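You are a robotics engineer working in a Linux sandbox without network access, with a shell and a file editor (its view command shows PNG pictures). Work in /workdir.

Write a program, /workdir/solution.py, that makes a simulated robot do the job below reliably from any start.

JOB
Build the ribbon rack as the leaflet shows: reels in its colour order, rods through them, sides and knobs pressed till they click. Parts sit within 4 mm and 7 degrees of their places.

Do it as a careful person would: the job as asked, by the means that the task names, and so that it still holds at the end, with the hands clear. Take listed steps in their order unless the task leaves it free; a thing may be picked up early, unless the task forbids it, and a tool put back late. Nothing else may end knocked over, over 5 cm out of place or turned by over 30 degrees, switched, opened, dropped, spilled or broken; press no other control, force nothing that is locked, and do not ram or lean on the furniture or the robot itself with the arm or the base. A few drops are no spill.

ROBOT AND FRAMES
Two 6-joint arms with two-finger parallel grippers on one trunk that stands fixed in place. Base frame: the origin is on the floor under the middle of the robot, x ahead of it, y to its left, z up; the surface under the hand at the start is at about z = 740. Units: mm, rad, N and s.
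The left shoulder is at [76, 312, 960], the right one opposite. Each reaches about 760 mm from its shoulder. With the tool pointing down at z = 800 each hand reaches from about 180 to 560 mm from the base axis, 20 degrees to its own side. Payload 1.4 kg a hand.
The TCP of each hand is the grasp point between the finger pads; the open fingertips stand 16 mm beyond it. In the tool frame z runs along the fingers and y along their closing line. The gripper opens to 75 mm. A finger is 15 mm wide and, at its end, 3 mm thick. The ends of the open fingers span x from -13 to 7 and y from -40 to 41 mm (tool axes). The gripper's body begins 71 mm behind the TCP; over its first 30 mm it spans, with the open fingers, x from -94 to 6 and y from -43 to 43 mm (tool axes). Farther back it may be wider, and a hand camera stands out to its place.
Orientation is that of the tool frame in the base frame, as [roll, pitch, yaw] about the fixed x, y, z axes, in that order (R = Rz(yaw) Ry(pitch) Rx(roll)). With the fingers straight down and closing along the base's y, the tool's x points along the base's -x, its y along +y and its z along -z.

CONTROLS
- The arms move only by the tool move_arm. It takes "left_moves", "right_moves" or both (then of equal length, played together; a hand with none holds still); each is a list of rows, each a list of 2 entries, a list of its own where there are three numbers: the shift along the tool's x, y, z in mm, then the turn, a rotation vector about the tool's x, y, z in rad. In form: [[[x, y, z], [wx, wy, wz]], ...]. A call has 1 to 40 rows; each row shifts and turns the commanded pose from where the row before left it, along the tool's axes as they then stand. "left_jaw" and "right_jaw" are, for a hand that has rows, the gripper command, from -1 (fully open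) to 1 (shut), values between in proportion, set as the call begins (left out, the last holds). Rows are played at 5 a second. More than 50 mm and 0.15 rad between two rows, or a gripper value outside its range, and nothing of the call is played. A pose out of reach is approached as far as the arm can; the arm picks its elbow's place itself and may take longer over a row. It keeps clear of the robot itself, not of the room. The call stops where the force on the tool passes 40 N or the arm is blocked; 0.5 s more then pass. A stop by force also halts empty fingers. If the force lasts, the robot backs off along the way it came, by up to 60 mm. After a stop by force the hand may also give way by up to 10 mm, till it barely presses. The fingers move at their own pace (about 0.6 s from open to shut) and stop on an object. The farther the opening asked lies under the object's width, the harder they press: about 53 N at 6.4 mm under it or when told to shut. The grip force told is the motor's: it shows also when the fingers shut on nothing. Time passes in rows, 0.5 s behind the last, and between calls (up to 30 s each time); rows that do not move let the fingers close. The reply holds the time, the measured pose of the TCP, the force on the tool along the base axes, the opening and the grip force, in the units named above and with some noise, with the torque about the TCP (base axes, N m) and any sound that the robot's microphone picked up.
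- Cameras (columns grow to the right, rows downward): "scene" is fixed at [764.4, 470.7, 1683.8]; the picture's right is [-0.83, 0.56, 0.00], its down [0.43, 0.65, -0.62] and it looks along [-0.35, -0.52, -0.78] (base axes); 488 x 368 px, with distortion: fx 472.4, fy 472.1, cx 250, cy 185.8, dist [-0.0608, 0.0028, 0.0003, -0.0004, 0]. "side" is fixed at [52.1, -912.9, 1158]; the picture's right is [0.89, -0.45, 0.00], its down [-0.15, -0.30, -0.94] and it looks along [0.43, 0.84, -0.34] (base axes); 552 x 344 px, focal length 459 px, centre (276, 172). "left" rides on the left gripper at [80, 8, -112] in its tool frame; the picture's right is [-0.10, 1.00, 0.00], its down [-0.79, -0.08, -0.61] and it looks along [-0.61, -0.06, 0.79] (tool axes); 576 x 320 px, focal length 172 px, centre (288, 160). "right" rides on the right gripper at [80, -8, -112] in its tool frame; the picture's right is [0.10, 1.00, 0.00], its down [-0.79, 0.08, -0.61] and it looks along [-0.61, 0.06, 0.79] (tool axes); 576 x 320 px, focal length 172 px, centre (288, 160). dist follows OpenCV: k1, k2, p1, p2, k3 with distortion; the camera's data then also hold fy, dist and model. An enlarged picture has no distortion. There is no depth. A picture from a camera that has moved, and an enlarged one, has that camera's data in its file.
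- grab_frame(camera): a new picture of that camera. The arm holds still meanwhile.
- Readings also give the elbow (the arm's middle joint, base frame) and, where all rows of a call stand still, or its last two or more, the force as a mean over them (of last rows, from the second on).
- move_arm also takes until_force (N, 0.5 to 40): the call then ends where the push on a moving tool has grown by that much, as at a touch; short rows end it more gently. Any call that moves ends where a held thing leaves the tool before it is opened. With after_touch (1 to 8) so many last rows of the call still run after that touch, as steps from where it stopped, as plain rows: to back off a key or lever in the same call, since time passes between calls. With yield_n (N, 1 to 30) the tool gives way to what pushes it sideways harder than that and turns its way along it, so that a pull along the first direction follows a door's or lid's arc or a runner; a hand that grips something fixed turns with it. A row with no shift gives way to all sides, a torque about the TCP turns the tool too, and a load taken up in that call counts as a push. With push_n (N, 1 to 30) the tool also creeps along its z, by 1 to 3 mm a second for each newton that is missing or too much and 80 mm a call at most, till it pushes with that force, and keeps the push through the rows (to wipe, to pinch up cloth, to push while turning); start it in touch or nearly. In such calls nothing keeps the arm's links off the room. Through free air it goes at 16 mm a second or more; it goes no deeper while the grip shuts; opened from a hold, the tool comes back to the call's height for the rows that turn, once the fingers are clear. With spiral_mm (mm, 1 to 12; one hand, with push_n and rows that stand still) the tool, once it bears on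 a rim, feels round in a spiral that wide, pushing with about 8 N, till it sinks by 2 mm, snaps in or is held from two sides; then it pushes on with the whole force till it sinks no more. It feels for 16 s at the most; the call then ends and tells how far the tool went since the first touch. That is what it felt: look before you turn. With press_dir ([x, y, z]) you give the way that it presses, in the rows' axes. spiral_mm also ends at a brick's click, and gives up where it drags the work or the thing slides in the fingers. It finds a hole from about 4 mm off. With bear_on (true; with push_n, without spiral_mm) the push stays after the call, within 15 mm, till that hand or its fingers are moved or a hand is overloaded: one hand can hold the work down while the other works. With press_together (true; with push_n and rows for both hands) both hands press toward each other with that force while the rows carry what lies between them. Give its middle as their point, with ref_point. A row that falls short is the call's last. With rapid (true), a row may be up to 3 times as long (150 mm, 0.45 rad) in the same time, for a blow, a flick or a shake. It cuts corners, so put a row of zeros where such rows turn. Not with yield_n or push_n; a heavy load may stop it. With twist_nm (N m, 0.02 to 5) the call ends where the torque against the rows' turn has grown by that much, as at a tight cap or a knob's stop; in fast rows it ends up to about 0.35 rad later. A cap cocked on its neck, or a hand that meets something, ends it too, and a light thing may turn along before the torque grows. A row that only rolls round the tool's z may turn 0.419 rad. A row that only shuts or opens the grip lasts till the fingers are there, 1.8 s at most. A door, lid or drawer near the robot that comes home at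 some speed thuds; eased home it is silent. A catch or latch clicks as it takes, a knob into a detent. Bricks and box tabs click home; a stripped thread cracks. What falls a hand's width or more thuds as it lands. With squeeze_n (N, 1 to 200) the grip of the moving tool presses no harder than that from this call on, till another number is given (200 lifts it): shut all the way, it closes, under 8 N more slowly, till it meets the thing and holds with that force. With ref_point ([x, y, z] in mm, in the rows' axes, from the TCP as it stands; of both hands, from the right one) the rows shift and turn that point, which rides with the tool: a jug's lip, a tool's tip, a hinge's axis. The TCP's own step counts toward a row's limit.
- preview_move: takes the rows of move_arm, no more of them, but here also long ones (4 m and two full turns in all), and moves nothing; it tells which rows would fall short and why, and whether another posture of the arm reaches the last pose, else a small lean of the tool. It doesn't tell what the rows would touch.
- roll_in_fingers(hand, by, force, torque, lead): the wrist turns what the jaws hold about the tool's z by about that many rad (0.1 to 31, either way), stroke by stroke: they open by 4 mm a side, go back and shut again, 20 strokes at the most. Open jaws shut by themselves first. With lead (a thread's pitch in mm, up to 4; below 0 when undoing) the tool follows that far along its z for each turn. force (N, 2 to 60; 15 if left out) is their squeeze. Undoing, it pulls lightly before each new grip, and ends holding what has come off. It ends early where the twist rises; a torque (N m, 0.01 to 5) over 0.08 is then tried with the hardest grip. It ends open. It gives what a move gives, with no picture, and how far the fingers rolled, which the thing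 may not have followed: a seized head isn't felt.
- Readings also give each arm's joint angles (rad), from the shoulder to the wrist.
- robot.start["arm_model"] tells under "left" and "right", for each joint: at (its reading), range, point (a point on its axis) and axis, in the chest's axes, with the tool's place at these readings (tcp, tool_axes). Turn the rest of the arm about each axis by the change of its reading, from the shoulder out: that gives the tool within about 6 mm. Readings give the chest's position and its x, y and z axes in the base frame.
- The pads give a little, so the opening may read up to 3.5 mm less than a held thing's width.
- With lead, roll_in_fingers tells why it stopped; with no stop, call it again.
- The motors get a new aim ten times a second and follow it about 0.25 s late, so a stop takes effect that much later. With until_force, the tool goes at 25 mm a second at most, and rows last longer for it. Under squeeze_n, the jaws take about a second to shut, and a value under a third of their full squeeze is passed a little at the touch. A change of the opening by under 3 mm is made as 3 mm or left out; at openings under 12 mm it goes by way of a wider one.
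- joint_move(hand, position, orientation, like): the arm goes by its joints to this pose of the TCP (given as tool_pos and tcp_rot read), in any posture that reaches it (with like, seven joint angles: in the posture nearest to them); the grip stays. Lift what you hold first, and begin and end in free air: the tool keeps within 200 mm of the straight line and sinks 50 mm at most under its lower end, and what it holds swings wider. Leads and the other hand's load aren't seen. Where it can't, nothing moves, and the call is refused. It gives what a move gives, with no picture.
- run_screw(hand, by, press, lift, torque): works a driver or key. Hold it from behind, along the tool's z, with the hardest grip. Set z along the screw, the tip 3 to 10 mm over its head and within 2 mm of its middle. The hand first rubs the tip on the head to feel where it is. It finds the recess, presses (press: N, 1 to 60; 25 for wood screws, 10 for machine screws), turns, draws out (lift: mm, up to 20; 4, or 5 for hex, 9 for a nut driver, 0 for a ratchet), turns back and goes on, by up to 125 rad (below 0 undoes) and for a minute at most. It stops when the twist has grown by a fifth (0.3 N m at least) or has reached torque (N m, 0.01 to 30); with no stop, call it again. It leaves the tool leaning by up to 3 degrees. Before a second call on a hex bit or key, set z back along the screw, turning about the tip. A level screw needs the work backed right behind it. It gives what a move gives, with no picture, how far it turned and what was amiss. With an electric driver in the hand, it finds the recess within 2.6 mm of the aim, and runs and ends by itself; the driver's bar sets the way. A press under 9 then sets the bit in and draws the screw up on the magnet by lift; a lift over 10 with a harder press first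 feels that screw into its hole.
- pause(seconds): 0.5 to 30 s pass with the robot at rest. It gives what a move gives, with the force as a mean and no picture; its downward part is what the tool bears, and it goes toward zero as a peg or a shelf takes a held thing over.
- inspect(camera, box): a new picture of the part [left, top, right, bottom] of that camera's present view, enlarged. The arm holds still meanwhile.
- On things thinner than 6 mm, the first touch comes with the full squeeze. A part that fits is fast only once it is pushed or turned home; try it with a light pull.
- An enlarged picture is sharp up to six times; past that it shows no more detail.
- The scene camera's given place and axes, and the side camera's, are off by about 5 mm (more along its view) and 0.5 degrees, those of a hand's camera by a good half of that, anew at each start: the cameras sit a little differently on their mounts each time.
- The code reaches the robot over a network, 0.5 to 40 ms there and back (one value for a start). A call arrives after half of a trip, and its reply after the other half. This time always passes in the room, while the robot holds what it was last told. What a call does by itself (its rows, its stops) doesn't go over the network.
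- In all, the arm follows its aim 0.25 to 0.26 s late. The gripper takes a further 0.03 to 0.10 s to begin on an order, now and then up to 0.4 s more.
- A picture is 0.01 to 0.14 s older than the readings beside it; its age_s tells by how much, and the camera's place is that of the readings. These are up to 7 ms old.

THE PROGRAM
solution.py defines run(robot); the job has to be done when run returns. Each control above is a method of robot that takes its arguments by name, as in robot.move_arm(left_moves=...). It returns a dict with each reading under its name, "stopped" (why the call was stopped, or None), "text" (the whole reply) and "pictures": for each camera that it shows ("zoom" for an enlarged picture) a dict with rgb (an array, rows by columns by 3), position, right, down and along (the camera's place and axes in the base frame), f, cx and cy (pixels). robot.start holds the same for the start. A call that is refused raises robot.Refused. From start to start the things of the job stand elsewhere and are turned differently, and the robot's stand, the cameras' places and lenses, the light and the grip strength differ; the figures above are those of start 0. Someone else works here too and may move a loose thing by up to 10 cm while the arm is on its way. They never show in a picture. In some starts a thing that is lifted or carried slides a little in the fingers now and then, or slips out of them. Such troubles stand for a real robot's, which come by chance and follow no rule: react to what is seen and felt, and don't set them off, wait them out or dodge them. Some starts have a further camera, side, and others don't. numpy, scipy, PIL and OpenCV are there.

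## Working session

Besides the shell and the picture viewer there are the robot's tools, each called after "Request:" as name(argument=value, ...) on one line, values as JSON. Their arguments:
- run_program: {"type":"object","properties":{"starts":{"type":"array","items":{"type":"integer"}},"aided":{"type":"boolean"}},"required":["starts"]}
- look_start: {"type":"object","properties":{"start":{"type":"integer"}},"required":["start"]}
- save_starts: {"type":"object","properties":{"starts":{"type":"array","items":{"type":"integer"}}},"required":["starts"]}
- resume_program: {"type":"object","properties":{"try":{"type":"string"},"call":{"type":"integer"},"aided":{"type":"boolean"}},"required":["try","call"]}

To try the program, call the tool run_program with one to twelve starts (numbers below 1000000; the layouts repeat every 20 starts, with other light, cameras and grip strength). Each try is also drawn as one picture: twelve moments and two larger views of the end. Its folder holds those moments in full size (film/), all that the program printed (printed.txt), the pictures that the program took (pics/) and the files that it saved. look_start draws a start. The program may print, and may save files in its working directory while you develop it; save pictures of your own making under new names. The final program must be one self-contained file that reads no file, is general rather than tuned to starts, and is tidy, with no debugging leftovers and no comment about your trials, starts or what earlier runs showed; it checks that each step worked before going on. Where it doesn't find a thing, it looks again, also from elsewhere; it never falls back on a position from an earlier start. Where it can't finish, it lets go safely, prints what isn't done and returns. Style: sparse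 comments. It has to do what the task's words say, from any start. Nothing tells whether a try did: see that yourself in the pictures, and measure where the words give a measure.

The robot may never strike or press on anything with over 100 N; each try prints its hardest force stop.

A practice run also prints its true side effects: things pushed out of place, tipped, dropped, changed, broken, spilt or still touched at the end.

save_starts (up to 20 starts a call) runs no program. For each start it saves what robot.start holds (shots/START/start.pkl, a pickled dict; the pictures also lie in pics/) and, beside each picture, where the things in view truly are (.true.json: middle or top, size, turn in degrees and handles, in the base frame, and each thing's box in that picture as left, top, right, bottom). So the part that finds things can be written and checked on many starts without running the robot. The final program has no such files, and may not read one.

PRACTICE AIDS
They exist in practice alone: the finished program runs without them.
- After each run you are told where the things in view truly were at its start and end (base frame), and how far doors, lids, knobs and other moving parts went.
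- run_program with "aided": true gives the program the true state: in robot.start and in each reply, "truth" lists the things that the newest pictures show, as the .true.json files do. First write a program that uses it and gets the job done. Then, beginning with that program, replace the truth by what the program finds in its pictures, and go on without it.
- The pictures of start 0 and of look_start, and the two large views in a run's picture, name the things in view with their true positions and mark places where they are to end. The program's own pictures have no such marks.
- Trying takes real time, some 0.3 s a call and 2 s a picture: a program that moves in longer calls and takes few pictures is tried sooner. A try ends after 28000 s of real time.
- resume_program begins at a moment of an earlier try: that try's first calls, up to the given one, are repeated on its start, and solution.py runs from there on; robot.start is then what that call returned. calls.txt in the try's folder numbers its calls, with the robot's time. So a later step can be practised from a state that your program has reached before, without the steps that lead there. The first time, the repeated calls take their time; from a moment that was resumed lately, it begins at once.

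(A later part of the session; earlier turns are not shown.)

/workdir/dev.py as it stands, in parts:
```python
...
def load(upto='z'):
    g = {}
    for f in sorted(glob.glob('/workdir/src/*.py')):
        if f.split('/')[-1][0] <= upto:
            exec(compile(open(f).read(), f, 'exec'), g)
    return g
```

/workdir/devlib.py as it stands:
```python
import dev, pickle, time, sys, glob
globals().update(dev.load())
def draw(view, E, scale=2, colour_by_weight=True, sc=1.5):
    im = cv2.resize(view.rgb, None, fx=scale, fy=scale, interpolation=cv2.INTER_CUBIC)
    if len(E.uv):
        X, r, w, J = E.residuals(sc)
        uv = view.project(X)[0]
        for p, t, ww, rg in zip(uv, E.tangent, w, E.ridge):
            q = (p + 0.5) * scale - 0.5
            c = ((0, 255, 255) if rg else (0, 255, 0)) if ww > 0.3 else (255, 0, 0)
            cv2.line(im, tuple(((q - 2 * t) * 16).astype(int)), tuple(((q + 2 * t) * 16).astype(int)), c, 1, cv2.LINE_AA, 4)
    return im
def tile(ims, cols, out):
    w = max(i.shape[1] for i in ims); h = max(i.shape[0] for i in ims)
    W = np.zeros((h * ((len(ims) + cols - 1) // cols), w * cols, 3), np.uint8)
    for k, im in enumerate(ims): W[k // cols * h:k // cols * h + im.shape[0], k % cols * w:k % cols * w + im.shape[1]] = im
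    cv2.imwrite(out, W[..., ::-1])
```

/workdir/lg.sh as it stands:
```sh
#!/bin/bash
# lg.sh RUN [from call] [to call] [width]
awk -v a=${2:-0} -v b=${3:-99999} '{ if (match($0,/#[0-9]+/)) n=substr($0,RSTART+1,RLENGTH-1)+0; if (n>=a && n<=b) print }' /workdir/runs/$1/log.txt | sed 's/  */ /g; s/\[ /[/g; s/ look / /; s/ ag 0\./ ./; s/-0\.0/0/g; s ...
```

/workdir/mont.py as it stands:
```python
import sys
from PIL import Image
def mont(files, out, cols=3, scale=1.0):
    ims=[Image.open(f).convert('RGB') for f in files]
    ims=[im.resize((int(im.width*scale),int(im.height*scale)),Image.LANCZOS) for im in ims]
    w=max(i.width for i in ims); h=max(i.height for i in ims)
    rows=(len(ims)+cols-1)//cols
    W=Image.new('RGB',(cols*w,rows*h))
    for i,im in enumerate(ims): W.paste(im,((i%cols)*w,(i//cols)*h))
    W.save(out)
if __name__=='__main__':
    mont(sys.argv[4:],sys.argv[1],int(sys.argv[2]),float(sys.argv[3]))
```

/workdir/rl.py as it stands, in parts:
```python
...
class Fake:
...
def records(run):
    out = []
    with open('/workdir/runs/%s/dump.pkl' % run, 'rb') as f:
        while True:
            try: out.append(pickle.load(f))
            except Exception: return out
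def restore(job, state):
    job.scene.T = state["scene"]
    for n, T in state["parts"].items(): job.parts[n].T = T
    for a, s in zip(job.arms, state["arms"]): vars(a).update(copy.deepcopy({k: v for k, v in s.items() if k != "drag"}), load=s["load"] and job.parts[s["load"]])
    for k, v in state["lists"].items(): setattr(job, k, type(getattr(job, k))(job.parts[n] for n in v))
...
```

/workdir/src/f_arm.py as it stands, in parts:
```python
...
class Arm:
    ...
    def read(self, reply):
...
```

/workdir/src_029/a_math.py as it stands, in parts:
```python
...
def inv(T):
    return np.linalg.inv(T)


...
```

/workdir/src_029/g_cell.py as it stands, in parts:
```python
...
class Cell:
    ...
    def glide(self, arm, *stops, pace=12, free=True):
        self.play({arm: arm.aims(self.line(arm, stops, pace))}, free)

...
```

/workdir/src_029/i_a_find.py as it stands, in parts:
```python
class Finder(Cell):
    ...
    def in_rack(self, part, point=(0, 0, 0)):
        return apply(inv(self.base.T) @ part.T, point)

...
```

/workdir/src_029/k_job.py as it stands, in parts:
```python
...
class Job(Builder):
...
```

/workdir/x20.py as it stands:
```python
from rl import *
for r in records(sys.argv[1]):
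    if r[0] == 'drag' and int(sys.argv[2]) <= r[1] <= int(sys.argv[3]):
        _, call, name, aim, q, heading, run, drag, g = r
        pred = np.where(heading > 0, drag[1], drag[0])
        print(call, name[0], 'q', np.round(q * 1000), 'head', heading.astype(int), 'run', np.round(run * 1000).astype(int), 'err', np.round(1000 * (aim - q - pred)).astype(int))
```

```bash
cd /workdir && cat > x21.py <<'P'
from rl import *
import re
for run in sys.argv[1:]:
    log = open('/workdir/runs/%s/log.txt' % run).read()
    recs = records(run); calls = {r[1]: r for r in recs if r[0] == 'call'}; states = [r for r in recs if r[0] == 'state']
    job = Job(Fake(pickle.load(open('/workdir/runs/%s/ck_start.pkl' % run, 'rb'))))
    for m in re.finditer(r'#(\d+) look r.*?\| ([\d.]+) (\[.*?\]).*\n.*glide.*\n *#(\d+) t\d+ press', log):
        c0, c = int(m[1]), int(m[4])
        s = [r for r in states if r[1] < c0][-1]; restore(job, s[5]); arm = job.arms[1]
        if arm.load.kind != 'knob': continue
        seen = np.array(m[3][1:-1].split(), float); off = seen - job.in_rack(arm.load); out = []
        for n in range(c, c + 3):
            for a in job.arms: a.read(calls[n][4])
            arm.load.T = arm.tool @ arm.grip; out.append(job.in_rack(arm.load) + off - (np.sign(seen[0]) * 45, 0, 45.2))
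        print(run[-2:], c, m[2], seen - (np.sign(seen[0]) * 45, 0, 45.2), *out, 'grip', arm.grip[:3, 3], any('snap' in calls[n][4]['text'] for n in range(c, c + 7)))
P
python3 x21.py $(cd runs; ls -d 029_* | grep -v "57\|58")
```

```text
49 504 0.76 [  0.4 -88.2  -0.5] [  1.7 -79.9  -0.5] [  1.9 -78.5   0.0] [  2.2 -77.4   0.4] grip [-2.2 -0.1 15.1] True
49 567 0.37 [  0.7 -89.4   1.4] [  0.4 -80.5   0.2] [  0.3 -78.9   0.5] [  0.3 -76.7   1.0] grip [-3.6 -0.2 15.3] True
51 691 0.25 [  0.2 -84.6   0.0] [  0.9 -78.4   0.1] [  0.3 -76.5   0.6] [  0.0 -74.7   1.3] grip [-3.3 -0.1 15.9] True
51 758 0.75 [  0.1 -86.0   0.5] [  0.4 -78.0  -0.3] [ -0.2 -76.5   0.0] [ -0.3 -74.4   0.9] grip [-1.7 -0.1 15.3] True
53 523 0.40 [  1.7 -87.8   1.2] [  1.2 -79.9   1.2] [  0.6 -78.0   1.8] [  0.2 -76.1   2.4] grip [-1.5 -0.0 15.6] True
53 587 0.29 [ -0.1 -87.6   0.5] [  0.0 -80.2  -0.2] [ -0.7 -77.8   0.5] [ -0.9 -75.9   1.1] grip [-5.0 -0.2 16.4] True
54 489 0.58 [ -0.2 -87.1   1.1] [  1.2 -78.3  -0.2] [  1.1 -76.9   0.0] [  1.2 -75.6   0.4] grip [-1.4 -0.1 16.2] True
54 550 0.41 [  0.0 -88.6   1.6] [  0.3 -81.3   0.5] [ -0.3 -79.6   0.7] [ -0.7 -77.8   0.9] grip [-0.8 -0.1 15.2] True
55 625 0.31 [  0.7 -87.4   1.2] [  1.2 -79.1   0.3] [  0.4 -76.8   0.9] [ -0.2 -74.4   1.6] grip [-1.5 -0.1 16.6] True
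55 690 0.80 [ -0.1 -86.5   0.1] [  0.3 -78.9  -1.1] [ -0.4 -76.1  -0.4] [ -1.5 -74.4   0.2] grip [-1.7 -0.1 14.9] True
59 561 0.29 [  2.2 -87.9   2.6] [  1.0 -79.5   1.7] [  0.5 -77.7   2.0] [ -0.1 -75.8   2.6] grip [-0.8 -0.0 17.1] True
59 627 0.78 [  3.0 -86.0   3.6] [  3.1 -84.5   2.6] [  2.3 -82.7   2.2] [  1.8 -80.5   2.9] grip [-2.9 -0.0 15.3] False
59 647 0.14 [  0.6 -86.2  -0.5] [  0.7 -82.2   0.1] [  0.2 -80.2  -0.0] [ -0.4 -78.1   0.3] grip [-3.0 -0.0 14.8] False
59 663 0.11 [  1.1 -88.5   1.3] [  1.1 -83.0   0.0] [  0.6 -81.0   0.2] [  0.1 -78.8   0.7] grip [-2.5 -0.0 14.4] False
62 507 0.56 [  0.2 -88.8   0.8] [  1.2 -79.2   0.4] [  1.6 -77.7   0.9] [  1.8 -76.7   1.2] grip [-1.2 -0.1 15.8] False
64 527 0.15 [ -0.4 -85.2  -0.7] [ -0.1 -77.4  -0.3] [ -1.0 -74.9   0.4] [ -2.0 -73.4   0.9] grip [-0.8 -0.0 17.0] True
64 590 0.57 [ -0.6 -88.8  -1.8] [  0.6 -79.7  -1.1] [ -0.2 -76.5  -0.4] [ -0.6 -74.0   0.3] grip [-1.1 -0.2 15.8] True
66 593 0.26 [ -1.2 -87.9   0.6] [  0.9 -78.6   0.3] [  0.7 -76.5   1.0] [  0.6 -75.2   1.4] grip [-1.7 -0.0 15.0] True
66 655 0.58 [  1.7 -87.3  -0.6] [  0.7 -79.0  -0.9] [  0.4 -72.9  -0.3] [  0.7 -70.0   0.8] grip [-0.1 -0.1 16.7] True
67 554 0.18 [ -1.0 -86.6  -0.5] [  0.7 -77.5   0.5] [  1.1 -76.2   1.0] [  1.1 -74.9   1.6] grip [-0.1 -0.1 16.6] True
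67 619 0.65 [  0.3 -86.3   0.9] [  0.7 -78.9  -0.2] [  0.8 -76.1   0.1] [  0.8 -73.9   1.1] grip [-0.3 -0.1 16.8] True
```

```bash
cd /workdir && ./lg.sh 029_start58 470 530 190 | grep -v "stops so" | head -60; ./lg.sh 029_start58 0 300 190 | grep -B14 -A8 "cannot get there" | head -50
```

```text
 #470 r p133 .76 d0.3 b0.85 | 0.73 [-31.9 -304.8 18.9] r [-0.2 -89.8]
 #473 r p134 .69 d0.3 b0.78 | 0.59 [-32 -304 18.7] r [-0.2 89.8] slip -0.3 tip [116 -304.8 19]
 #474 t803 put_down right
 #476 r p135 .73 d3.4 b0.69 | 0.64 [-15.2 113.3 34.9] r [2.7 87.3] slip 0.3 tip [132.6 112.4 27.8]
 #478 r p136 .72 d0.4 b0.65 | 0.74 [-15.8 114.6 19.4] r [-2.6 -87.4] slip 0.2 tip [132.1 114.5 12.5]
 #480 r p137 .70 d0.6 b0.67 | 0.68 [-14.7 114.7 9.9] r [-1.8 -88.2] slip -0.4 tip [133.2 114.6 5.1]
 #483 r p138 .78 d1.3 b0.65 | 0.82 [-14.9 108.9 10.6] r [-2.7 -87.1]
 #483 t820 pick right rod left cost 9 w22 z[0 -0.2 -1] rest [115 202.9]
 #488 l p139 .70 d1.1 b0.70 | 0.71 [-14.9 108.8 10.5] r [-2.6 -87.2]
 #490 l p140 .65 d0.3 b0.71 | 0.45 [-15 108.9 10.5] r [-2.6 -87.2]
 settle x3 miss [2.1 -5 8] [-1.5 -0.1 0.1]
 SNAG the grip on the rod missed
#495 t856 recover
#500 t863 install right rod
 missing p141 .79 {'right rod': np.float64(0.2)}
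 missing p142 .79 {'right rod': np.float64(0.2)}
 #503 t869 find right rod
 refit 0.24 [50.7 108 13] [0.5 -89.5] 3 views
 refit 0.31 [247.3 -152.6 36.7] [-2.6 3.9] 3 views
 refit 0.32 [247 -152.2 34.9] [-4.2 4] 3 views
 refit 0.24 [277.5 -137.8 27] [14.8 36.9] 3 views
 refit 0.36 [-34.8 26.5 15.2] [-2.9 -10.4] 3 views
 refit 0.31 [243.3 -150.3 43.3] [8.8 7.1] 3 views
 refit 0.41 [-36.2 28 25.3] [-11.5 -13.7] 3 views
 refit 0.31 [51.3 99.4 8.7] [2.8 85.2] 3 views
 refit 0.32 [247.3 -153.1 35.4] [-5.1 3.9] 3 views
 refit 0.30 [250 -228.9 82.2] [-59.2 6.6] 3 views
 refit 0.29 [-17.5 99.8 13.2] [10.7 -76.9] 3 views
 refit 0.29 [244.3 -152.6 41.2] [8.4 7.3] 3 views
 refit 0.46 [51.5 95.7 7.8] [3.9 86] 3 views
 refit 0.36 [-45.8 98 27.3] [-12.3 -77] 2 views
 found p143 .03 [51.5 95.7 7.8] [3.9 86] None
 SNAG there is no way to take the right rod
 #62 r p18 .80 d1.4 b0.60 | 0.88 [-90.1 -345.9 5.9] r [179.9 -0.5 -1.1]
#62 t103 install pink reel
 #63 t103 pick pink reel left cost 3.9 w54 z[0 -0.2 -1] rest None
 #67 l p19 .76 d2.8 b0.91 | 0.79 [-45.1 234.8 27] r [-0.1 -0.2]
 #69 l p20 .81 d1.2 b0.82 | 0.80 [-44.9 234.7 27] r [-0.6 -0.1]
 #72 l p21 .76 d0.5 b0.72 | 0.75 [-46.7 234.3 27.2] r [-1.2 -0.5] slip -0.5
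 #73 t129 set_reel left
 #75 l p22 .82 d4.1 b0.90 | 0.65 [43 -24.3 87.1] r [-13.4 -0.1] slip 0.1
 #77 l p23 .83 d0.7 b0.92 | 0.70 [43.6 -31.6 59.8] r [-13.6 0.3] slip 0
 settle x1 miss [-1.6 0.3 -1.1] [0 0.4 0.1]
 steer x1 miss [-0.7 1.2 -0.9] [0.4 0.2 0.1]
 steer x2 miss [1.1 -1.7 3.2] [-0.7 -0.4 -0.1]
 steer x1 miss [1.1 -1 2.1] [-0.1 -0.3 0.1]
 #84 l p24 .85 d0.7 b0.96 | 0.77 [45.9 -39.3 47.7] r [-0.2 0.2] slip -0.1
 SNAG the left hand cannot get there
#85 t150 recover
#90 t155 install pink reel
#91 t155 install purple reel
 #92 t155 pick purple reel right cost 2.5 w54 z[0 0.2 -1] rest None
 #96 r p25 .88 d0.6 b0.98 | 0.90 [-45.1 -163.9 27] r [0.1 0.4]
 #98 r p26 .89 d0.2 b0.97 | 0.87 [-45 -164.1 27] r [0.2 0.1]
 #101 r p27 .86 d1 b0.96 | 0.81 [-44.8 -165.1 27.6] r [0.7 -0.4] slip -0.5
 #102 t182 set_reel right
```

```bash
cd /workdir && grep -n "install\|SNAG" runs/029_start57/log.txt | cut -c1-100; ./lg.sh 029_start57 285 350 190 | grep -v "stops so" | head -70
```

```text
28:#42 t81 install pink reel
52:#65 t123 install purple reel
77:#88 t162 install blue reel
118:#131 t243 install teal reel
165:#179 t315 install red reel
191:#203 t356 install orange reel
218:#229 t404 install yellow reel
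270:#283 t516 install green reel
321:    SNAG the green reel does not go in
325:#344 t639 install green reel
388:#411 t764 install left side
423:#454 t823 install right side
470:    SNAG the right side does not find its slot
474:#506 t913 install right side
515:    SNAG the right side does not find its slot
519:#551 t979 install right side
577:    SNAG the right side does not find its slot
581:#615 t1078 install right side
589:    SNAG the right hand does not know its way
593:#627 t1093 install right side
639:    SNAG the right hand does not know its way
643:#688 t1179 install right side
654:    SNAG the right hand does not know its way
658:#706 t1196 install right side
705:    SNAG the right hand does not know its way
 #286 t522 pick green reel right cost 1.3 w54 z[0 0 -1] rest None
 #289 r p91 .68 d1 b0.91 | 0.84 [-45.2 -234.4 27] r [0 0.1]
 #291 r p92 .78 d0.4 b0.88 | 0.89 [-44.9 -234.2 27] r [0.4 0]
 #294 r p93 .76 d0.5 b0.60 | 0.85 [-43.7 -235.6 27.1] r [0.4 0.3] slip -0.1
 #295 t540 set_reel right
 #297 r p94 .68 d0.8 b0.69 | 0.68 [-46.5 -56.5 101.2] r [13.6 0.3] slip 0 err [2 0.4 -0.2]
 #299 r p95 .77 d0.4 b0.81 | 0.87 [-46.2 -46.4 75] r [13.9 -0.1] slip -0.4
 settle x4 miss [2.9 4.2 11.7] [2.2 -0.4 -0.3]
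 steer x4 miss [3.1 8.2 17.3] [6.4 -1.8 0.1]
 TRUTH yellow reel off by [6.1 -27.2 -9.2] at [-39.5 -40 36] yaw 60 tilt 0
 #310 r p96 .53 d1.2 b0.87 | 0.18 [-39.4 -39.9 71.6] r [14.3 0.9] slip -1.4 err [1.1 1.6 3.4]
 #310 t576 find_in_hand right
 refit 0.21 [-40.4 -39.4 71] [14.3 0.6] 2 views
 refit 0.79 [-40.6 -38 75.7] [-5.9 0.1] 2 views
 slid p97 .60 [1.2 0.1 -1.4]
 #315 r p98 .77 d0.1 b0.83 | 0.76 [-39.6 -39.1 75.1] r [-5.9 0.3] slip 0
 settle x4 miss [-0.5 8.5 8.5] [3.6 0.4 0]
 steer x4 miss [-0.3 8.6 17.4] [9.6 -0.2 -0.5]
 TRUTH yellow reel off by [-1.3 -23.2 -9.2] at [-46.5 -36 36] yaw 61 tilt 0
 #326 r p99 .48 d1.2 b0.83 | 0.12 [-48.9 -37.5 72.7] r [19.1 0.1] slip 2.1 err [1.5 -0.9 1.3]
 #326 t605 find_in_hand right
 refit 0.15 [-49.1 -37.3 72.7] [19.1 -0.2] 2 views
 refit 0.92 [-49.1 -38.3 74.7] [0.5 -0.2] 2 views
 slid p100 .83 [1.4 0 -0.8]
 #331 r p101 .85 d0.2 b0.78 | 0.94 [-48.8 -38.7 74.2] r [0.4 0] slip 0
 settle x4 miss [-0.6 5.9 8.4] [3.3 0.5 -0.1]
 steer x4 miss [2.1 -0.8 18.6] [5.8 -3.2 -0.9]
 SNAG the green reel does not go in
#340 t634 recover
#344 t639 install green reel
 TRUTH yellow reel off by [1.4 -29.3 -9.2] at [-43.5 -42 36] yaw 63 tilt 0
 missing p102 .74 {'right side': np.float64(0.34)}
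 #347 t645 put_down right
 #347 t645 shed right
```

```bash
cd /workdir && ./lg.sh 029_start57 229 286 190 | grep -v "stops so" | head -70; ./lg.sh 029_start57 88 179 190 | grep -v "stops so\|^ *glide" | head -70
```

```text
 #229 r p72 .82 d0.2 b0.87 | 0.74 [-46.7 11.7 45] r [0 -0.2]
#229 t404 install yellow reel
 missing p73 .74 {'right side': np.float64(0.23)}
 #232 t410 pick yellow reel left cost 8.2 w21 z[0.6 0 -0.8] rest [-45 165]
 #235 l p74 .71 d2.6 b0.82 | 0.60 [115.1 234.9 27] r [0 -0.3]
 #237 l p75 .75 d0.8 b0.60 | 0.65 [113.7 235 27.1] r [0.1 -0.5]
 #240 l p76 .69 d0.7 b0.60 | 0.72 [114.3 233.3 26.9] r [-0.8 -1.6] slip 0
 #241 t438 put_down left
 #243 l p77 .73 d1.7 b0.75 | 0.73 [-42 166.2 56.2] r [0.3 0.3] slip 0
 #245 l p78 .74 d0.7 b0.78 | 0.78 [-42.7 165.9 38.1] r [0.1 -0.1] slip 0
 settle x1 miss [-0.1 -1 0.5] [-0.1 -0.1 -0.3]
 #248 l p79 .74 d0.3 b0.79 | 0.77 [-44.1 166 28.3] r [-0.2 0.6] slip 0
 #251 l p80 .75 d0.9 b0.77 | 0.72 [-43.5 166.2 26.8] r [-0.1 1.1] err [-2 -0.2 0.2]
 #251 t451 pick yellow reel right cost 3.6 w54 z[0 0.2 -1] rest None
 #255 r p81 .76 d0.5 b0.64 | 0.91 [-45.8 166.9 26.8] r [-0.7 0.5]
 #257 r p82 .82 d0.6 b0.60 | 0.89 [-45.9 166.8 26.9] r [0.3 0.3]
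 settle x1 miss [1.2 0.6 -0.2] [0.2 -0.2 -0.4]
 #261 r p83 .76 d0.7 b0.60 | 0.77 [-46.3 165.8 27.9] r [1.1 0.2] slip -0.7
 #262 t480 set_reel right
 #265 r p84 .72 d1 b0.85 | 0.59 [-47.6 -29.9 98.2] r [14.6 -0.5] slip 1
 #267 r p85 .70 d0.3 b0.81 | 0.68 [-44.4 -20 62.1] r [12.6 0] slip -1.3
 steer x1 miss [0.6 -0.8 -0.1] [-0.4 -0.2 0]
 steer x1 miss [0.3 1.7 -0.8] [0 -0.1 0.3]
 steer x4 miss [2.6 -3.1 1] [-1.2 -0.6 -0.3]
 #275 r p86 .55 d1.1 b0.72 | 0.17 [-43 -18.2 47.8] r [0.6 -0.1] slip 2.2 err [1.5 -1.2 1.2]
 #275 t508 find_in_hand right
 refit 0.21 [-43.9 -18 48] [0.8 -0.3] 2 views
 refit 0.50 [-44.2 -18.2 48.9] [17.8 -0.3] 2 views
 slid p87 .05 [1.5 -1 0]
 #280 r p88 .66 d0.1 b0.72 | 0.47 [-43 -18.9 48.7] r [18.1 -0.3] slip 0.4
 TRUTH yellow reel off by [0.5 -29.2 -9.2] at [-45.5 -42 36] yaw 59 tilt 0
 #283 r p89 .73 d1.3 b0.84 | 0.27 [-45.7 -11.2 45.1] r [-0.3 1.2] err [0.2 -30.8 -9.1]
#283 t516 install green reel
 missing p90 .73 {'right side': np.float64(0.24)}
 #286 t522 pick green reel right cost 1.3 w54 z[0 0 -1] rest None
 #88 r p27 .82 d0.7 b0.89 | 0.60 [43.8 -11.9 45.3] r [-0.5 -0.4] err [2.7 -0.1 -0.3]
#88 t162 install blue reel
 #89 t162 pick blue reel right cost 10 w21 z[0.5 0 -0.9] rest [-45 -165]
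 #92 r p28 .72 d0.6 b0.83 | 0.76 [117.2 -234.9 27] r [0 -0.4]
 #94 r p29 .80 d0.7 b0.60 | 0.77 [114.7 -234.8 27] r [0.1 0.1]
 settle x2 miss [0.2 -0.2 0.2] [0.2 0 0.1]
 #99 r p30 .77 d0.4 b0.60 | 0.82 [114.3 -234.1 27.1] r [0 -0.1] slip 0
 #100 t189 put_down right
 #102 r p31 .73 d1.9 b0.87 | 0.85 [-43.1 -164.3 52.6] r [0 0.3] slip 0
 #104 r p32 .70 d0.5 b0.84 | 0.84 [-45.1 -165 36.9] r [-0.3 0.1] slip 0
 #106 r p33 .69 d0.3 b0.84 | 0.82 [-45.2 -165 26.6] r [-0.4 0.1] slip 0
 #109 r p34 .75 d1.4 b0.84 | 0.92 [-45.4 -164.8 26.8] r [0 -0.1]
 #109 t198 pick blue reel right cost 6.2 w54 z[0 -0.6 -0.8] rest None
 #112 r p35 .79 d1.4 b0.72 | 0.93 [-45.7 -166 27] r [0.7 0.5]
 #114 r p36 .76 d0.7 b0.60 | 0.88 [-45.8 -165.3 27.6] r [-0.6 0.2]
 #117 r p37 .64 d0.6 b0.60 | 0.73 [-46.5 -165 28.1] r [-1.5 0.4] slip -0.8
 #118 t216 set_reel right
 #121 r p38 .88 d0.2 b0.90 | 0.89 [41.3 28.2 100.7] r [-15.4 0.2] slip 1.1
 #123 r p39 .87 d0.4 b0.97 | 0.86 [45.4 21.3 65.2] r [-12.7 0.1] slip -1.5
 steer x1 miss [0.2 -0.2 0.3] [0.2 -0.1 0.3]
 steer x1 miss [-1.4 -2 -1] [-0.3 0.1 -0.2]
 steer x1 miss [0.2 0.8 2.5] [0 0 -0.2]
 #128 r p40 .80 d0.8 b0.94 | 0.44 [45.2 15 48.5] r [-0.1 -0.6] slip 0.1
 #131 r p41 .84 d0.7 b0.89 | 0.73 [43.2 14.5 45.6] r [-1.3 -0.2]
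#131 t243 install teal reel
 #132 t243 pick teal reel right cost 13.5 w54 z[0.3 0.7 -0.7] rest [-45 235]
 #135 r p42 .81 d1.1 b0.86 | 0.94 [115.3 166 27] r [0 -0.6]
 #137 r p43 .80 d0.4 b0.80 | 0.84 [115.2 166 27] r [0.2 -0.1]
 #140 r p44 .69 d0.4 b0.62 | 0.73 [114.9 166.2 27.4] r [1.7 0.3] slip -1.4
 #141 t263 put_down right
 #143 r p45 .67 d1.2 b0.60 | 0.68 [-49 231.2 50.3] r [0.2 0.4] slip -0.7
 #145 r p46 .67 d0.6 b0.60 | 0.61 [-46.8 231.3 36.6] r [0.2 -0.3] slip -0.5
 settle x2 miss [-0.4 1.3 2.5] [0.2 0 0.2]
 #149 r p47 .59 d0.4 b0.60 | 0.46 [-46 235 28.5] r [-0.1 -0.2] slip 0.2
 #152 r p48 .84 d0.7 b0.60 | 0.94 [-44.6 235.5 27.2] r [-1 -0.3]
 #152 t278 pick teal reel right cost 7.3 w54 z[0 0.6 -0.8] rest None
 #155 r p49 .82 d0.7 b0.60 | 0.91 [-44.7 235.2 27.4] r [-0.8 0.5]
 #157 r p50 .80 d0.6 b0.60 | 0.81 [-44.6 235 27.4] r [0.1 0.5]
 settle x1 miss [1.4 0 1.3] [0 -0.3 0.1]
 #161 r p51 .60 d0.4 b0.60 | 0.45 [-46.8 234.5 27.7] r [2.2 -0.1] slip -2.1
 #162 t293 set_reel right
 #164 r p52 .88 d0.9 b0.90 | 0.84 [46.2 55.6 102.5] r [-14.9 -0.6] slip 1.3
 #166 r p53 .84 d0.5 b0.97 | 0.74 [45.2 46.7 65] r [-12.9 -0.1] slip -1.1
 steer x1 miss [0.3 1 -0.6] [0.2 0.2 -0.1]
 steer x1 miss [-1.8 -1.4 -0.8] [-0.1 0.3 -0.2]
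 steer x1 miss [0.9 0.5 1.1] [-0.1 -0.4 0.1]
 #171 r p54 .78 d0.4 b0.98 | 0.24 [46 40.8 46.8] r [-0.7 -0.1] slip 0.5 err [1.3 1.4 -0.8]
 #171 t307 find_in_hand right
 refit 0.43 [44.7 40.8 46.7] [-0.5 -0.7] 2 views
 refit 0.58 [44.3 41.9 47.1] [-3.7 -1.1] 2 views
 slid p55 .48 [1.5 -0.2 -1]
 #176 r p56 .78 d0.3 b0.98 | 0.26 [46.1 42 47.3] r [-3.9 -0.7] slip -0.2 err [1.4 -0.9 -1.3]
 #179 r p57 .85 d1 b0.89 | 0.83 [45.2 41.3 45.4] r [-1.5 0.5]
#179 t315 install red reel
```

```bash
cd /workdir && cat ov.sh; ./ov.sh 029_start57 2 0.6 086 087 088 089 090 094; grep -n "p8[5-9] \|p90 " runs/029_start57/log.txt | cut -c1-60
```

```text
#!/bin/bash
# ov.sh RUN cols scale pic...
r=$1; c=$2; s=$3; shift 3; python3 /workdir/mont.py /workdir/v/a.png $c $s $(for p in "$@"; do echo /workdir/runs/$r/ov/$p.jpg; done)
249:    #267 look r p85 ag 0.70 d0.3 b0.81 | 0.68 [-44.4 -20
260:    #275 look r p86 ag 0.55 d1.1 b0.72 | 0.17 [-43.0 -18
264:    slid p87 ag 0.05 [ 1.5 -1.0 -0.0]
265:    #280 look r p88 ag 0.66 d0.1 b0.72 | 0.47 [-43.0 -18
268:    #283 look r p89 ag 0.73 d1.3 b0.84 | 0.27 [-45.7 -11
271:  missing p90 ag 0.73 {'right side': np.float64(0.24)}
```

View /workdir/v/a.png

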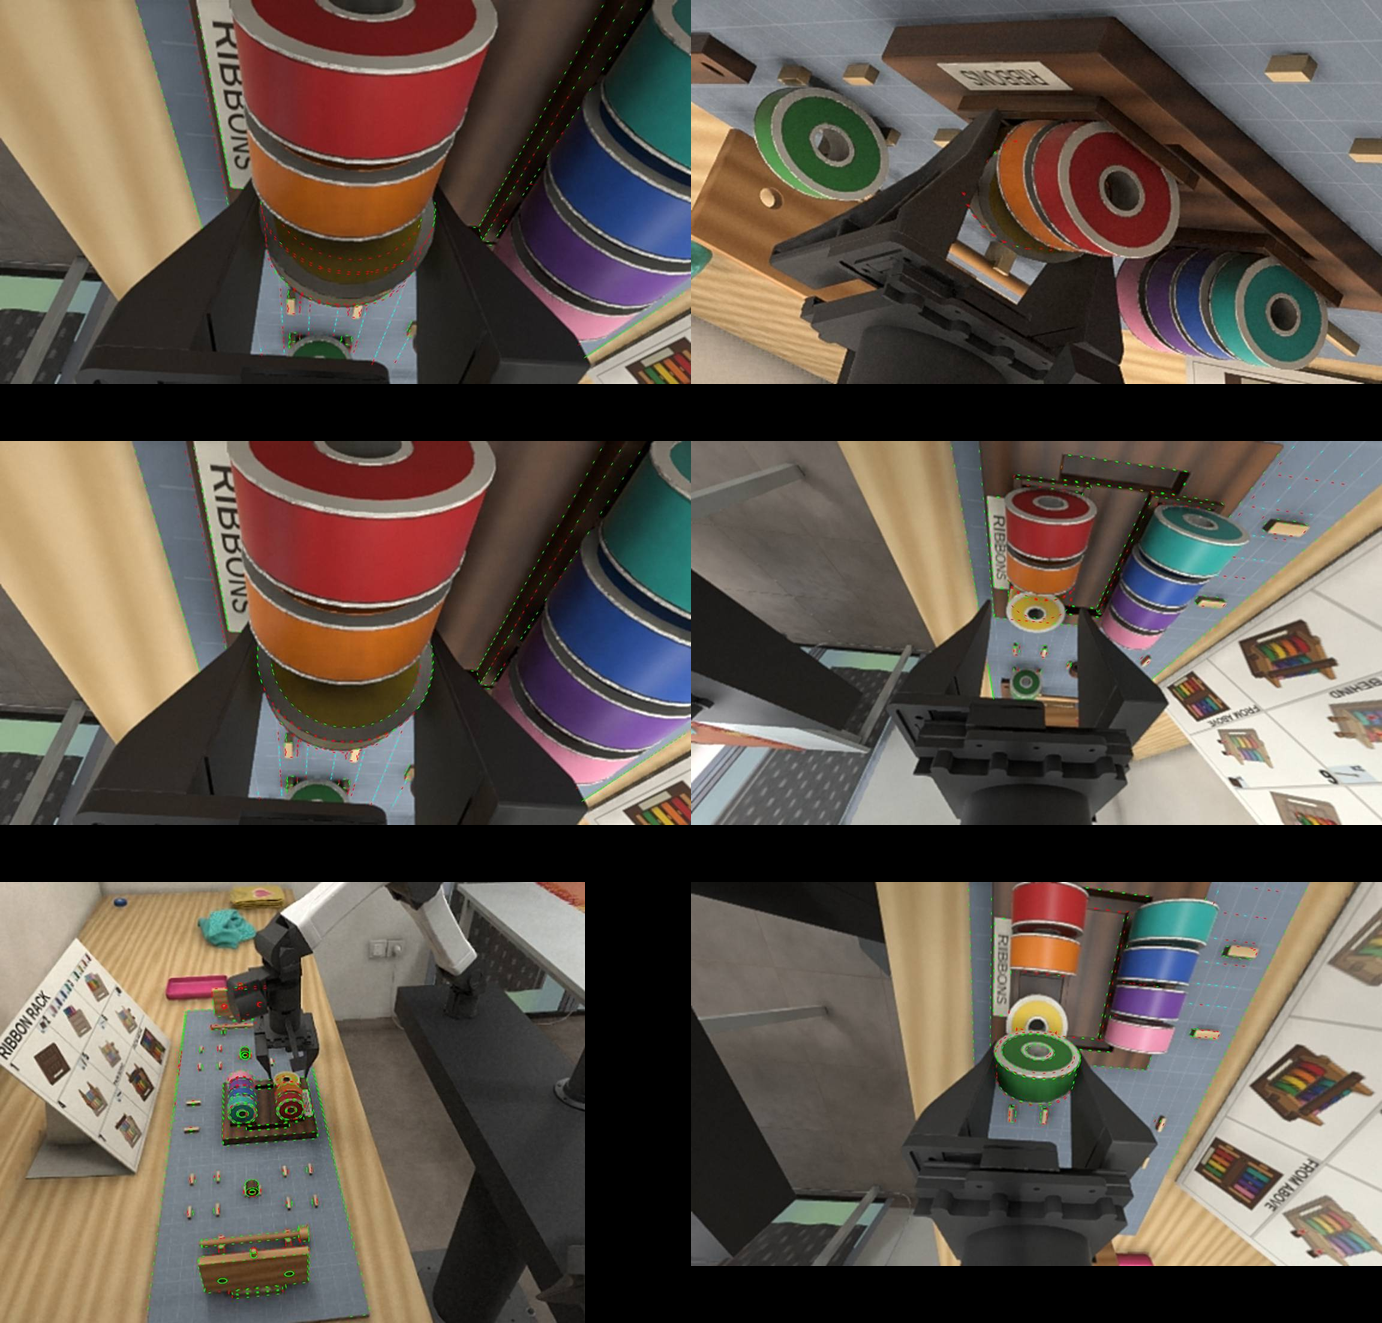

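```bash
cd /workdir && cat > x22.py <<'P'
from rl import *
# trace of the load (or tool) in the rack's frame from the readings: RUN arm from to
run, k, a, b = sys.argv[1], int(sys.argv[2] == 'r'), int(sys.argv[3]), int(sys.argv[4])
recs = records(run); calls = {r[1]: r for r in recs if r[0] == 'call'}; states = [r for r in recs if r[0] == 'state']
job = Job(Fake(pickle.load(open('/workdir/runs/%s/ck_start.pkl' % run, 'rb')))); arm = job.arms[k]
s = [r for r in states if r[1] <= b][-1]; restore(job, s[5])
for n in range(a, b):
    if calls[n][2] in ('inspect', 'grab_frame'): continue
    for x in job.arms: x.read(calls[n][4])
    T = inv(job.base.T) @ arm.tool
    print(n, calls[n][2], 'tool', T[:3, 3], 'z', np.round(T[:3, 2], 2).tolist(), 'load', arm.load and (T @ arm.grip)[:3, 3], 'F', arm.force, 'open', arm.opening)
P
python3 x22.py 029_start57 r 266 276; grep -h -B1 "^CHECKPOINT.*reel" runs/029_*/log.txt runs/025_*/log.txt | grep look | sed 's/.*| \(0\.[0-9]*\) .*/\1/' | sort -n | head -30 | tr '\n' ' '; echo;  grep -h -B1 "^CHECKPOINT rail" runs/029_*/log.txt runs/025_*/log.txt | grep look | sed 's/.*| \(0\.[0-9]*\) .*/\1/' | sort -n | tr '\n' ' '
```

```text
266 move_arm tool [-45.3 -16.2  59.7] z [-0.01, -0.01, -1.0] load [-45.2 -19.3  62.1] F [ 0.6 -1.1  3.0] open 54.0
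268 move_arm tool [-44.4 -14.8  49.7] z [0.0, 0.02, -1.0] load [-44.3 -17.9  52.1] F [ 1.6 -0.6  4.4] open 54.0
269 move_arm tool [-44.5 -18.8  49.0] z [-0.0, 0.02, -1.0] load [-44.4 -22.0  51.3] F [ 9.8  3.1 -1.7] open 54.0
270 move_arm tool [-43.7 -14.5  50.4] z [-0.0, -0.09, -1.0] load [-43.6 -17.4  53.0] F [-10.2  -3.3   2.7] open 54.0
271 move_arm tool [-43.1 -10.6  51.4] z [-0.0, -0.21, -0.98] load [-43.0 -13.1  54.4] F [-9.3 -6.2  3.8] open 54.0
272 move_arm tool [-42.2 -16.2  44.9] z [0.01, -0.24, -0.97] load [-42.1 -18.7  48.0] F [ 0.4 -0.5  7.0] open 53.8
273 move_arm tool [-42.3 -15.6  44.8] z [0.01, -0.24, -0.97] load [-42.3 -18.0  47.9] F [-5.6 -6.9  8.1] open 53.8
274 move_arm tool [-42.2 -15.4  44.8] z [0.01, -0.24, -0.97] load [-42.2 -17.8  47.9] F [-5.6 -6.7  7.2] open 53.8
0.24 0.27 0.48 0.60 0.60 0.62 0.62 0.63 0.64 0.64 0.66 0.67 0.67 0.67 0.68 0.68 0.68 0.68 0.68 0.68 0.68 0.68 0.68 0.68 0.69 0.69 0.69 0.69 0.69 0.70 
0.60 0.64 0.67 0.68 0.69 0.72 0.72 0.76 0.78 0.81 0.85 0.86 
```

```bash
cd /workdir && grep -n "install\|SNAG" runs/029_start51/log.txt | cut -c1-100 | sed -n 6,13p; awk '/install yellow/{k=1} /install green/{k=0} k' runs/029_start51/log.txt | sed 's/  */ /g; s/\[ /[/g; s/ look / /; s/ ag 0\./ ./; s/-0\.0/0/g; s/\.0\b//g' | grep -v "^ *glide\|jaws\|CHECK" | cut -c1-150 | head -90
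```

```text
134:#136 t244 install orange reel
159:#161 t290 install yellow reel
220:    SNAG the yellow reel does not go in
224:#222 t415 install yellow reel
276:    SNAG the yellow reel does not go in
280:#269 t505 install yellow reel
350:#334 t626 install green reel
376:#358 t671 install left side
#161 t290 install yellow reel
 #162 t290 pick yellow reel right cost 4.9 w54 z[0 0.6 -0.8] rest None
 #165 r p49 .77 d0.9 b0.60 | 0.93 [115.3 236.5 27] r [0 -0.8]
 #167 r p50 .76 d0.7 b0.60 | 0.78 [115.4 236.4 27] r [0.2 -0.5]
 settle x2 miss [-1.9 -1.3 -4] [-0.6 0.2 0.1]
 settle x3 miss [-1.1 1.6 0.5] [-0.1 0.2 -0.1]
 #175 r p51 .63 d1 b0.60 | 0.66 [114.5 235.1 28] r [2.2 0.6] slip -2
 #176 t324 set_reel right
 #178 r p52 .78 d1.5 b0.84 | 0.68 [-43.4 -31.3 101.4] r [13.1 0] slip 0.7 err [2.1 -1 -0.4]
 #180 r p53 .77 d0.6 b0.80 | 0.71 [-42.4 -20.7 61.3] r [14.3 0.1] slip -0.5 err [2.3 -1.7 -0.3]
 settle x2 miss [0 -0.5 0.1] [0 -0.2 0]
 steer x1 miss [2.1 -1 -0.7] [0.1 -0.1 0]
 steer x2 miss [-2.3 2.2 -0.1] [1 0.3 0.9]
 steer x4 miss [7.3 3.6 4.7] [2.8 -2.3 0.2]
 #191 r p54 .75 d1.4 b0.79 | 0.65 [-38.2 -10.2 52.3] r [1.5 0.4] slip 1.7 err [1.8 -1.1 0.7]
 #194 r p55 .79 d1.1 b0.83 | 0.71 [-42.6 -19.4 61.2] r [14.3 0.1] slip -0.6 err [2.4 -1.8 -0.2]
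 settle x1 miss [0.3 0.6 0.7] [0 0 -0.1]
 steer x1 miss [0.8 -0.3 -1.4] [0 0 -0.3]
 steer x2 miss [-2.5 1.5 1.9] [0.7 -0.7 0.9]
 steer x4 miss [6.5 3.3 4.3] [2.9 -2.2 0.1]
 #204 r p56 .78 d1.4 b0.81 | 0.69 [-39 -10.7 52.2] r [2.4 0.5] slip 0.8 err [2.4 -1.5 0.8]
 #207 r p57 .75 d1.1 b0.76 | 0.69 [-44.2 -20.5 60.8] r [14.2 0] slip -0.3 err [2.8 -1.5 0.2]
 settle x1 miss [0.2 -0.4 0.5] [0.1 -0.1 0.2]
 steer x1 miss [0.9 -0.2 -1.5] [0.1 -0.1 0.1]
 steer x2 miss [0.2 0.9 1.5] [0.7 -0.9 0.7]
 steer x4 miss [6.2 3.3 5.2] [2.3 -1.6 -0.8]
 #217 r p58 .78 d1.1 b0.79 | 0.73 [-39.5 -11.1 52.1] r [3.9 -0.4] slip -1.4
 SNAG the yellow reel does not go in
#218 t409 recover
#222 t415 install yellow reel
 #223 t415 set_reel right
 #225 r p59 .77 d1 b0.84 | 0.68 [-44.6 -28.4 104.3] r [13.1 0.1] slip 0.2 err [2.1 -0.5 0.7]
 #227 r p60 .79 d0.3 b0.83 | 0.71 [-46.9 -16.6 62.1] r [14.4 -0.3] slip -0.1 err [2.5 -1.3 -0.1]
 settle x1 miss [-1 1.3 -0.5] [-0.2 0.5 -0.1]
 steer x1 miss [0.8 1 0.5] [0.1 0 -0.1]
 steer x2 miss [3.3 2.5 3.4] [0.6 -2 0.5]
 steer x4 miss [9 3.1 6.4] [2.3 -3.5 0.3]
 #237 r p61 .78 d0.8 b0.79 | 0.74 [-36.5 -11.2 52.4] r [1.9 0.7] slip 0.5
 #240 r p62 .78 d1 b0.83 | 0.66 [-44.7 -18.8 61.9] r [14.1 -0.1] slip -0.3 err [2.3 -1 0.1]
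 steer x1 miss [0.2 0.6 0.9] [0.1 0.1 -0.3]
 steer x4 miss [3.5 2 3.1] [1.4 -2.4 0.6]
 steer x4 miss [8.3 2.6 4] [2.4 -2.2 -0.5]
 #251 r p63 .79 d1.7 b0.80 | 0.73 [-36.1 -12.3 50.8] r [1.4 -0.3] slip 0.9 err [2.4 0.6 0.2]
 #254 r p64 .79 d1.2 b0.83 | 0.70 [-45.6 -17.5 62.7] r [13 -0.2] slip 0.9 err [2.2 -0.2 0.2]
 settle x1 miss [-0.5 0.3 0.7] [-0.1 0.1 0.2]
 steer x1 miss [0.3 -0.7 -1.1] [-0.1 0.4 0.1]
 steer x2 miss [-2.2 2.4 1.6] [0.9 0.1 0.7]
 steer x4 miss [8.9 3.2 6.1] [2.4 -3.4 0.3]
 #264 r p65 .79 d1 b0.82 | 0.72 [-36.4 -11.6 52] r [4.8 0.8] slip -2.3
 SNAG the yellow reel does not go in
#265 t499 recover
#269 t505 install yellow reel
 #269 t505 put_down right
 #271 r p66 .73 d1.2 b0.78 | 0.67 [119.7 164.7 60.9] r [0.2 -0.2] slip -0.2
 #273 r p67 .69 d0.4 b0.91 | 0.67 [112.5 164.8 37.4] r [-0.2 -0.2] slip 0.4 | base [0.1 0.8 0] r [0 0 -0.1]
 settle x3 miss [-4 -2.8 -2.5] [-0.3 1.1 -0.4]
 #278 r p68 .70 d0.5 b0.91 | 0.68 [114.9 164.3 27.5] r [0.1 -0.2] slip 0
 #281 r p69 .81 d0.7 b0.60 | 0.90 [114.9 165.4 26.7] r [-0.2 -0.7]
 #282 t525 pick yellow reel right cost 4.5 w54 z[0 0.6 -0.8] rest None
 #285 r p70 .82 d0.8 b0.60 | 0.89 [115 165.6 26.5] r [-0.3 -1.2]
 #287 r p71 .77 d0.9 b0.60 | 0.84 [114.9 165.2 26.5] r [0.8 -0.8]
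 settle x1 miss [1.5 1 1.4] [0.1 -0.1 -0.1]
 #291 r p72 .66 d1.2 b0.60 | 0.64 [114.2 164.2 27.4] r [2.1 -0.6] slip -1.1
 #292 t542 set_reel right
 #294 r p73 .78 d0.9 b0.84 | 0.69 [-43.8 -29.7 101.5] r [13.4 0.2] slip 0.7
 #296 r p74 .78 d0.4 b0.81 | 0.73 [-45.2 -18.1 63.3] r [14.4 0] slip -0.3
 steer x1 miss [-0.1 -1.1 -0.7] [0 -0.1 -0.1]
 steer x3 miss [-0.1 -1.6 2.3] [0.7 -2.2 0.4]
 steer x4 miss [7.2 3.6 4] [1.6 -3.2 0.3]
 #306 r p75 .75 d0.5 b0.76 | 0.71 [-38.2 -10.5 51.9] r [-4.5 -0.1] slip 6.1
 #309 r p76 .80 d0.1 b0.81 | 0.81 [-48.3 -20.3 61.1] r [11.9 -0.5] slip 2.2
 settle x1 miss [0.9 0.2 0] [-0.1 -0.1 -0.1]
 steer x1 miss [0.7 -0.1 0.8] [0 -0.2 -0.1]
 steer x2 miss [2.7 0.8 4] [0.4 -1.6 -0.2]
 steer x4 miss [6.1 3.3 4.2] [2.1 -2.9 0.7]
 #319 r p77 .80 d1.2 b0.80 | 0.77 [-38 -10.2 51.8] r [-2.1 0.2] slip 4.5
 #322 r p78 .62 d0.6 b0.67 | 0.50 [-40.9 -19.1 64.3] r [11.9 -0.8] slip 2
 settle x1 miss [-0.2 -1.1 0.9] [0.3 -0.1 0]
 steer x1 miss [0.8 -0.5 0.8] [-0.2 -0.3 0.1]
 steer x2 miss [4 1.6 3.5] [1.3 -1.9 -0.1]
 steer x3 miss [1.1 2.2 1] [1.6 -2 0.6]
 #331 r p79 .69 d0.8 b0.67 | 0.77 [-43.6 -11.3 47.1] r [0.1 -0.1] slip 1.6 err [2.1 -0.3 -0.1]
 #334 r p80 .85 d0.9 b0.87 | 0.79 [-46.4 -12.4 44.6] r [1.1 0.5] err [1.9 -0.6 0.4]
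```

```bash
cd /workdir && python3 x22.py 029_start51 r 180 193; python3 x22.py 029_start51 r 227 237; python3 x20.py 029_start51 179 184;  ./ov.sh 029_start51 2 0.6 052 053 054 056
```

```text
181 move_arm tool [-47.2 -21.3  55.3] z [0.0, 0.74, -0.68] load [-47.0 -20.8  61.4] F [ 0.8 -2.4  4.5] open 53.8
182 move_arm tool [-45.1 -20.0  57.4] z [0.01, 0.74, -0.67] load [-45.0 -19.5  63.4] F [ 2.2 -2.4  4.3] open 53.8
183 move_arm tool [-42.7 -18.2  45.5] z [0.01, 0.74, -0.67] load [-42.6 -17.7  51.6] F [ 0.7 -2.7  4.3] open 53.8
184 move_arm tool [-47.1 -20.1  46.0] z [-0.0, 0.75, -0.66] load [-47.0 -19.8  52.1] F [ 3.2  3.7 -5.2] open 53.8
185 move_arm tool [-47.1 -21.2  45.9] z [-0.0, 0.75, -0.66] load [-47.0 -20.8  51.9] F [ 2.5  5.8 -5.0] open 53.8
186 move_arm tool [-40.7 -17.9  46.2] z [0.01, 0.66, -0.75] load [-40.6 -16.7  52.1] F [ 0.4 -1.6 -6.8] open 53.8
187 move_arm tool [-37.9 -12.5  47.9] z [0.02, 0.57, -0.82] load [-37.8 -10.7  53.7] F [-4.3 -5.8  7.8] open 53.8
188 move_arm tool [-38.1 -12.4  46.2] z [0.04, 0.58, -0.82] load [-38.2 -10.6  52.0] F [ 2.4 -2.8 15.1] open 53.8
189 move_arm tool [-37.7 -12.8  45.6] z [0.05, 0.59, -0.81] load [-37.9 -11.2  51.4] F [ 0.5 -0.9 17.2] open 53.6
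190 move_arm tool [-37.8 -12.6  45.6] z [0.04, 0.59, -0.81] load [-38.0 -11.0  51.5] F [ 2.1 -1.7 13.6] open 53.6
192 move_arm tool [-31.4 -13.4  58.1] z [0.06, 0.57, -0.82] load [-31.7 -11.6  63.9] F [ 1.1 -0.3 -6.5] open 53.6
228 move_arm tool [-45.8 -15.6  53.1] z [-0.0, 0.73, -0.68] load [-45.7 -15.7  61.5] F [ 0.0 -3.2  3.8] open 53.3
229 move_arm tool [-43.8 -14.9  42.5] z [0.01, 0.74, -0.67] load [-43.7 -15.1  50.9] F [ 0.5 -2.1  5.0] open 53.3
230 move_arm tool [-39.2 -19.1  45.4] z [0.01, 0.74, -0.67] load [-39.2 -19.2  53.8] F [-5.8  3.2  0.6] open 53.3
231 move_arm tool [-41.2 -19.7  45.5] z [0.02, 0.74, -0.67] load [-41.4 -19.9  53.9] F [ 5.8  3.4 -2.0] open 53.3
232 move_arm tool [-36.8 -16.3  43.4] z [0.02, 0.66, -0.76] load [-36.8 -15.5  51.7] F [-5.5 -2.5  2.5] open 53.3
233 move_arm tool [-35.1 -11.4  43.7] z [0.02, 0.57, -0.82] load [-35.2  -9.7  51.9] F [-2.4 -4.2  5.0] open 53.3
234 move_arm tool [-36.2 -11.6  43.7] z [0.06, 0.58, -0.81] load [-36.6 -10.0  51.9] F [ 6.7 -2.0  3.5] open 53.3
235 move_arm tool [-35.8 -12.7  43.3] z [0.06, 0.58, -0.81] load [-36.3 -11.1  51.5] F [-2.4  2.1 12.0] open 53.3
236 move_arm tool [-35.8 -13.0  43.4] z [0.05, 0.58, -0.81] load [-36.2 -11.4  51.6] F [-1.5  3.4 10.6] open 53.3
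179 r q [  199.0   236.0  2461.0   255.0   770.0 -1300.0] head [ 1  1  1 -1 -1  1] run [ 42 115  85 260   5  63] err [  7 -14  12  -8  -1   7]
181 r q [  206.0   229.0  2473.0   257.0   780.0 -1292.0] head [ 1  1  1 -1 -1  1] run [11 35 14 59 12 15] err [  4  -7   0 -13  -2   7]
182 r q [  209.0   221.0  2475.0   244.0   778.0 -1288.0] head [ 1  1  1 -1 -1  1] run [ 9 35 14 59 12 13] err [ 1  2 -2  0  0  3]
```

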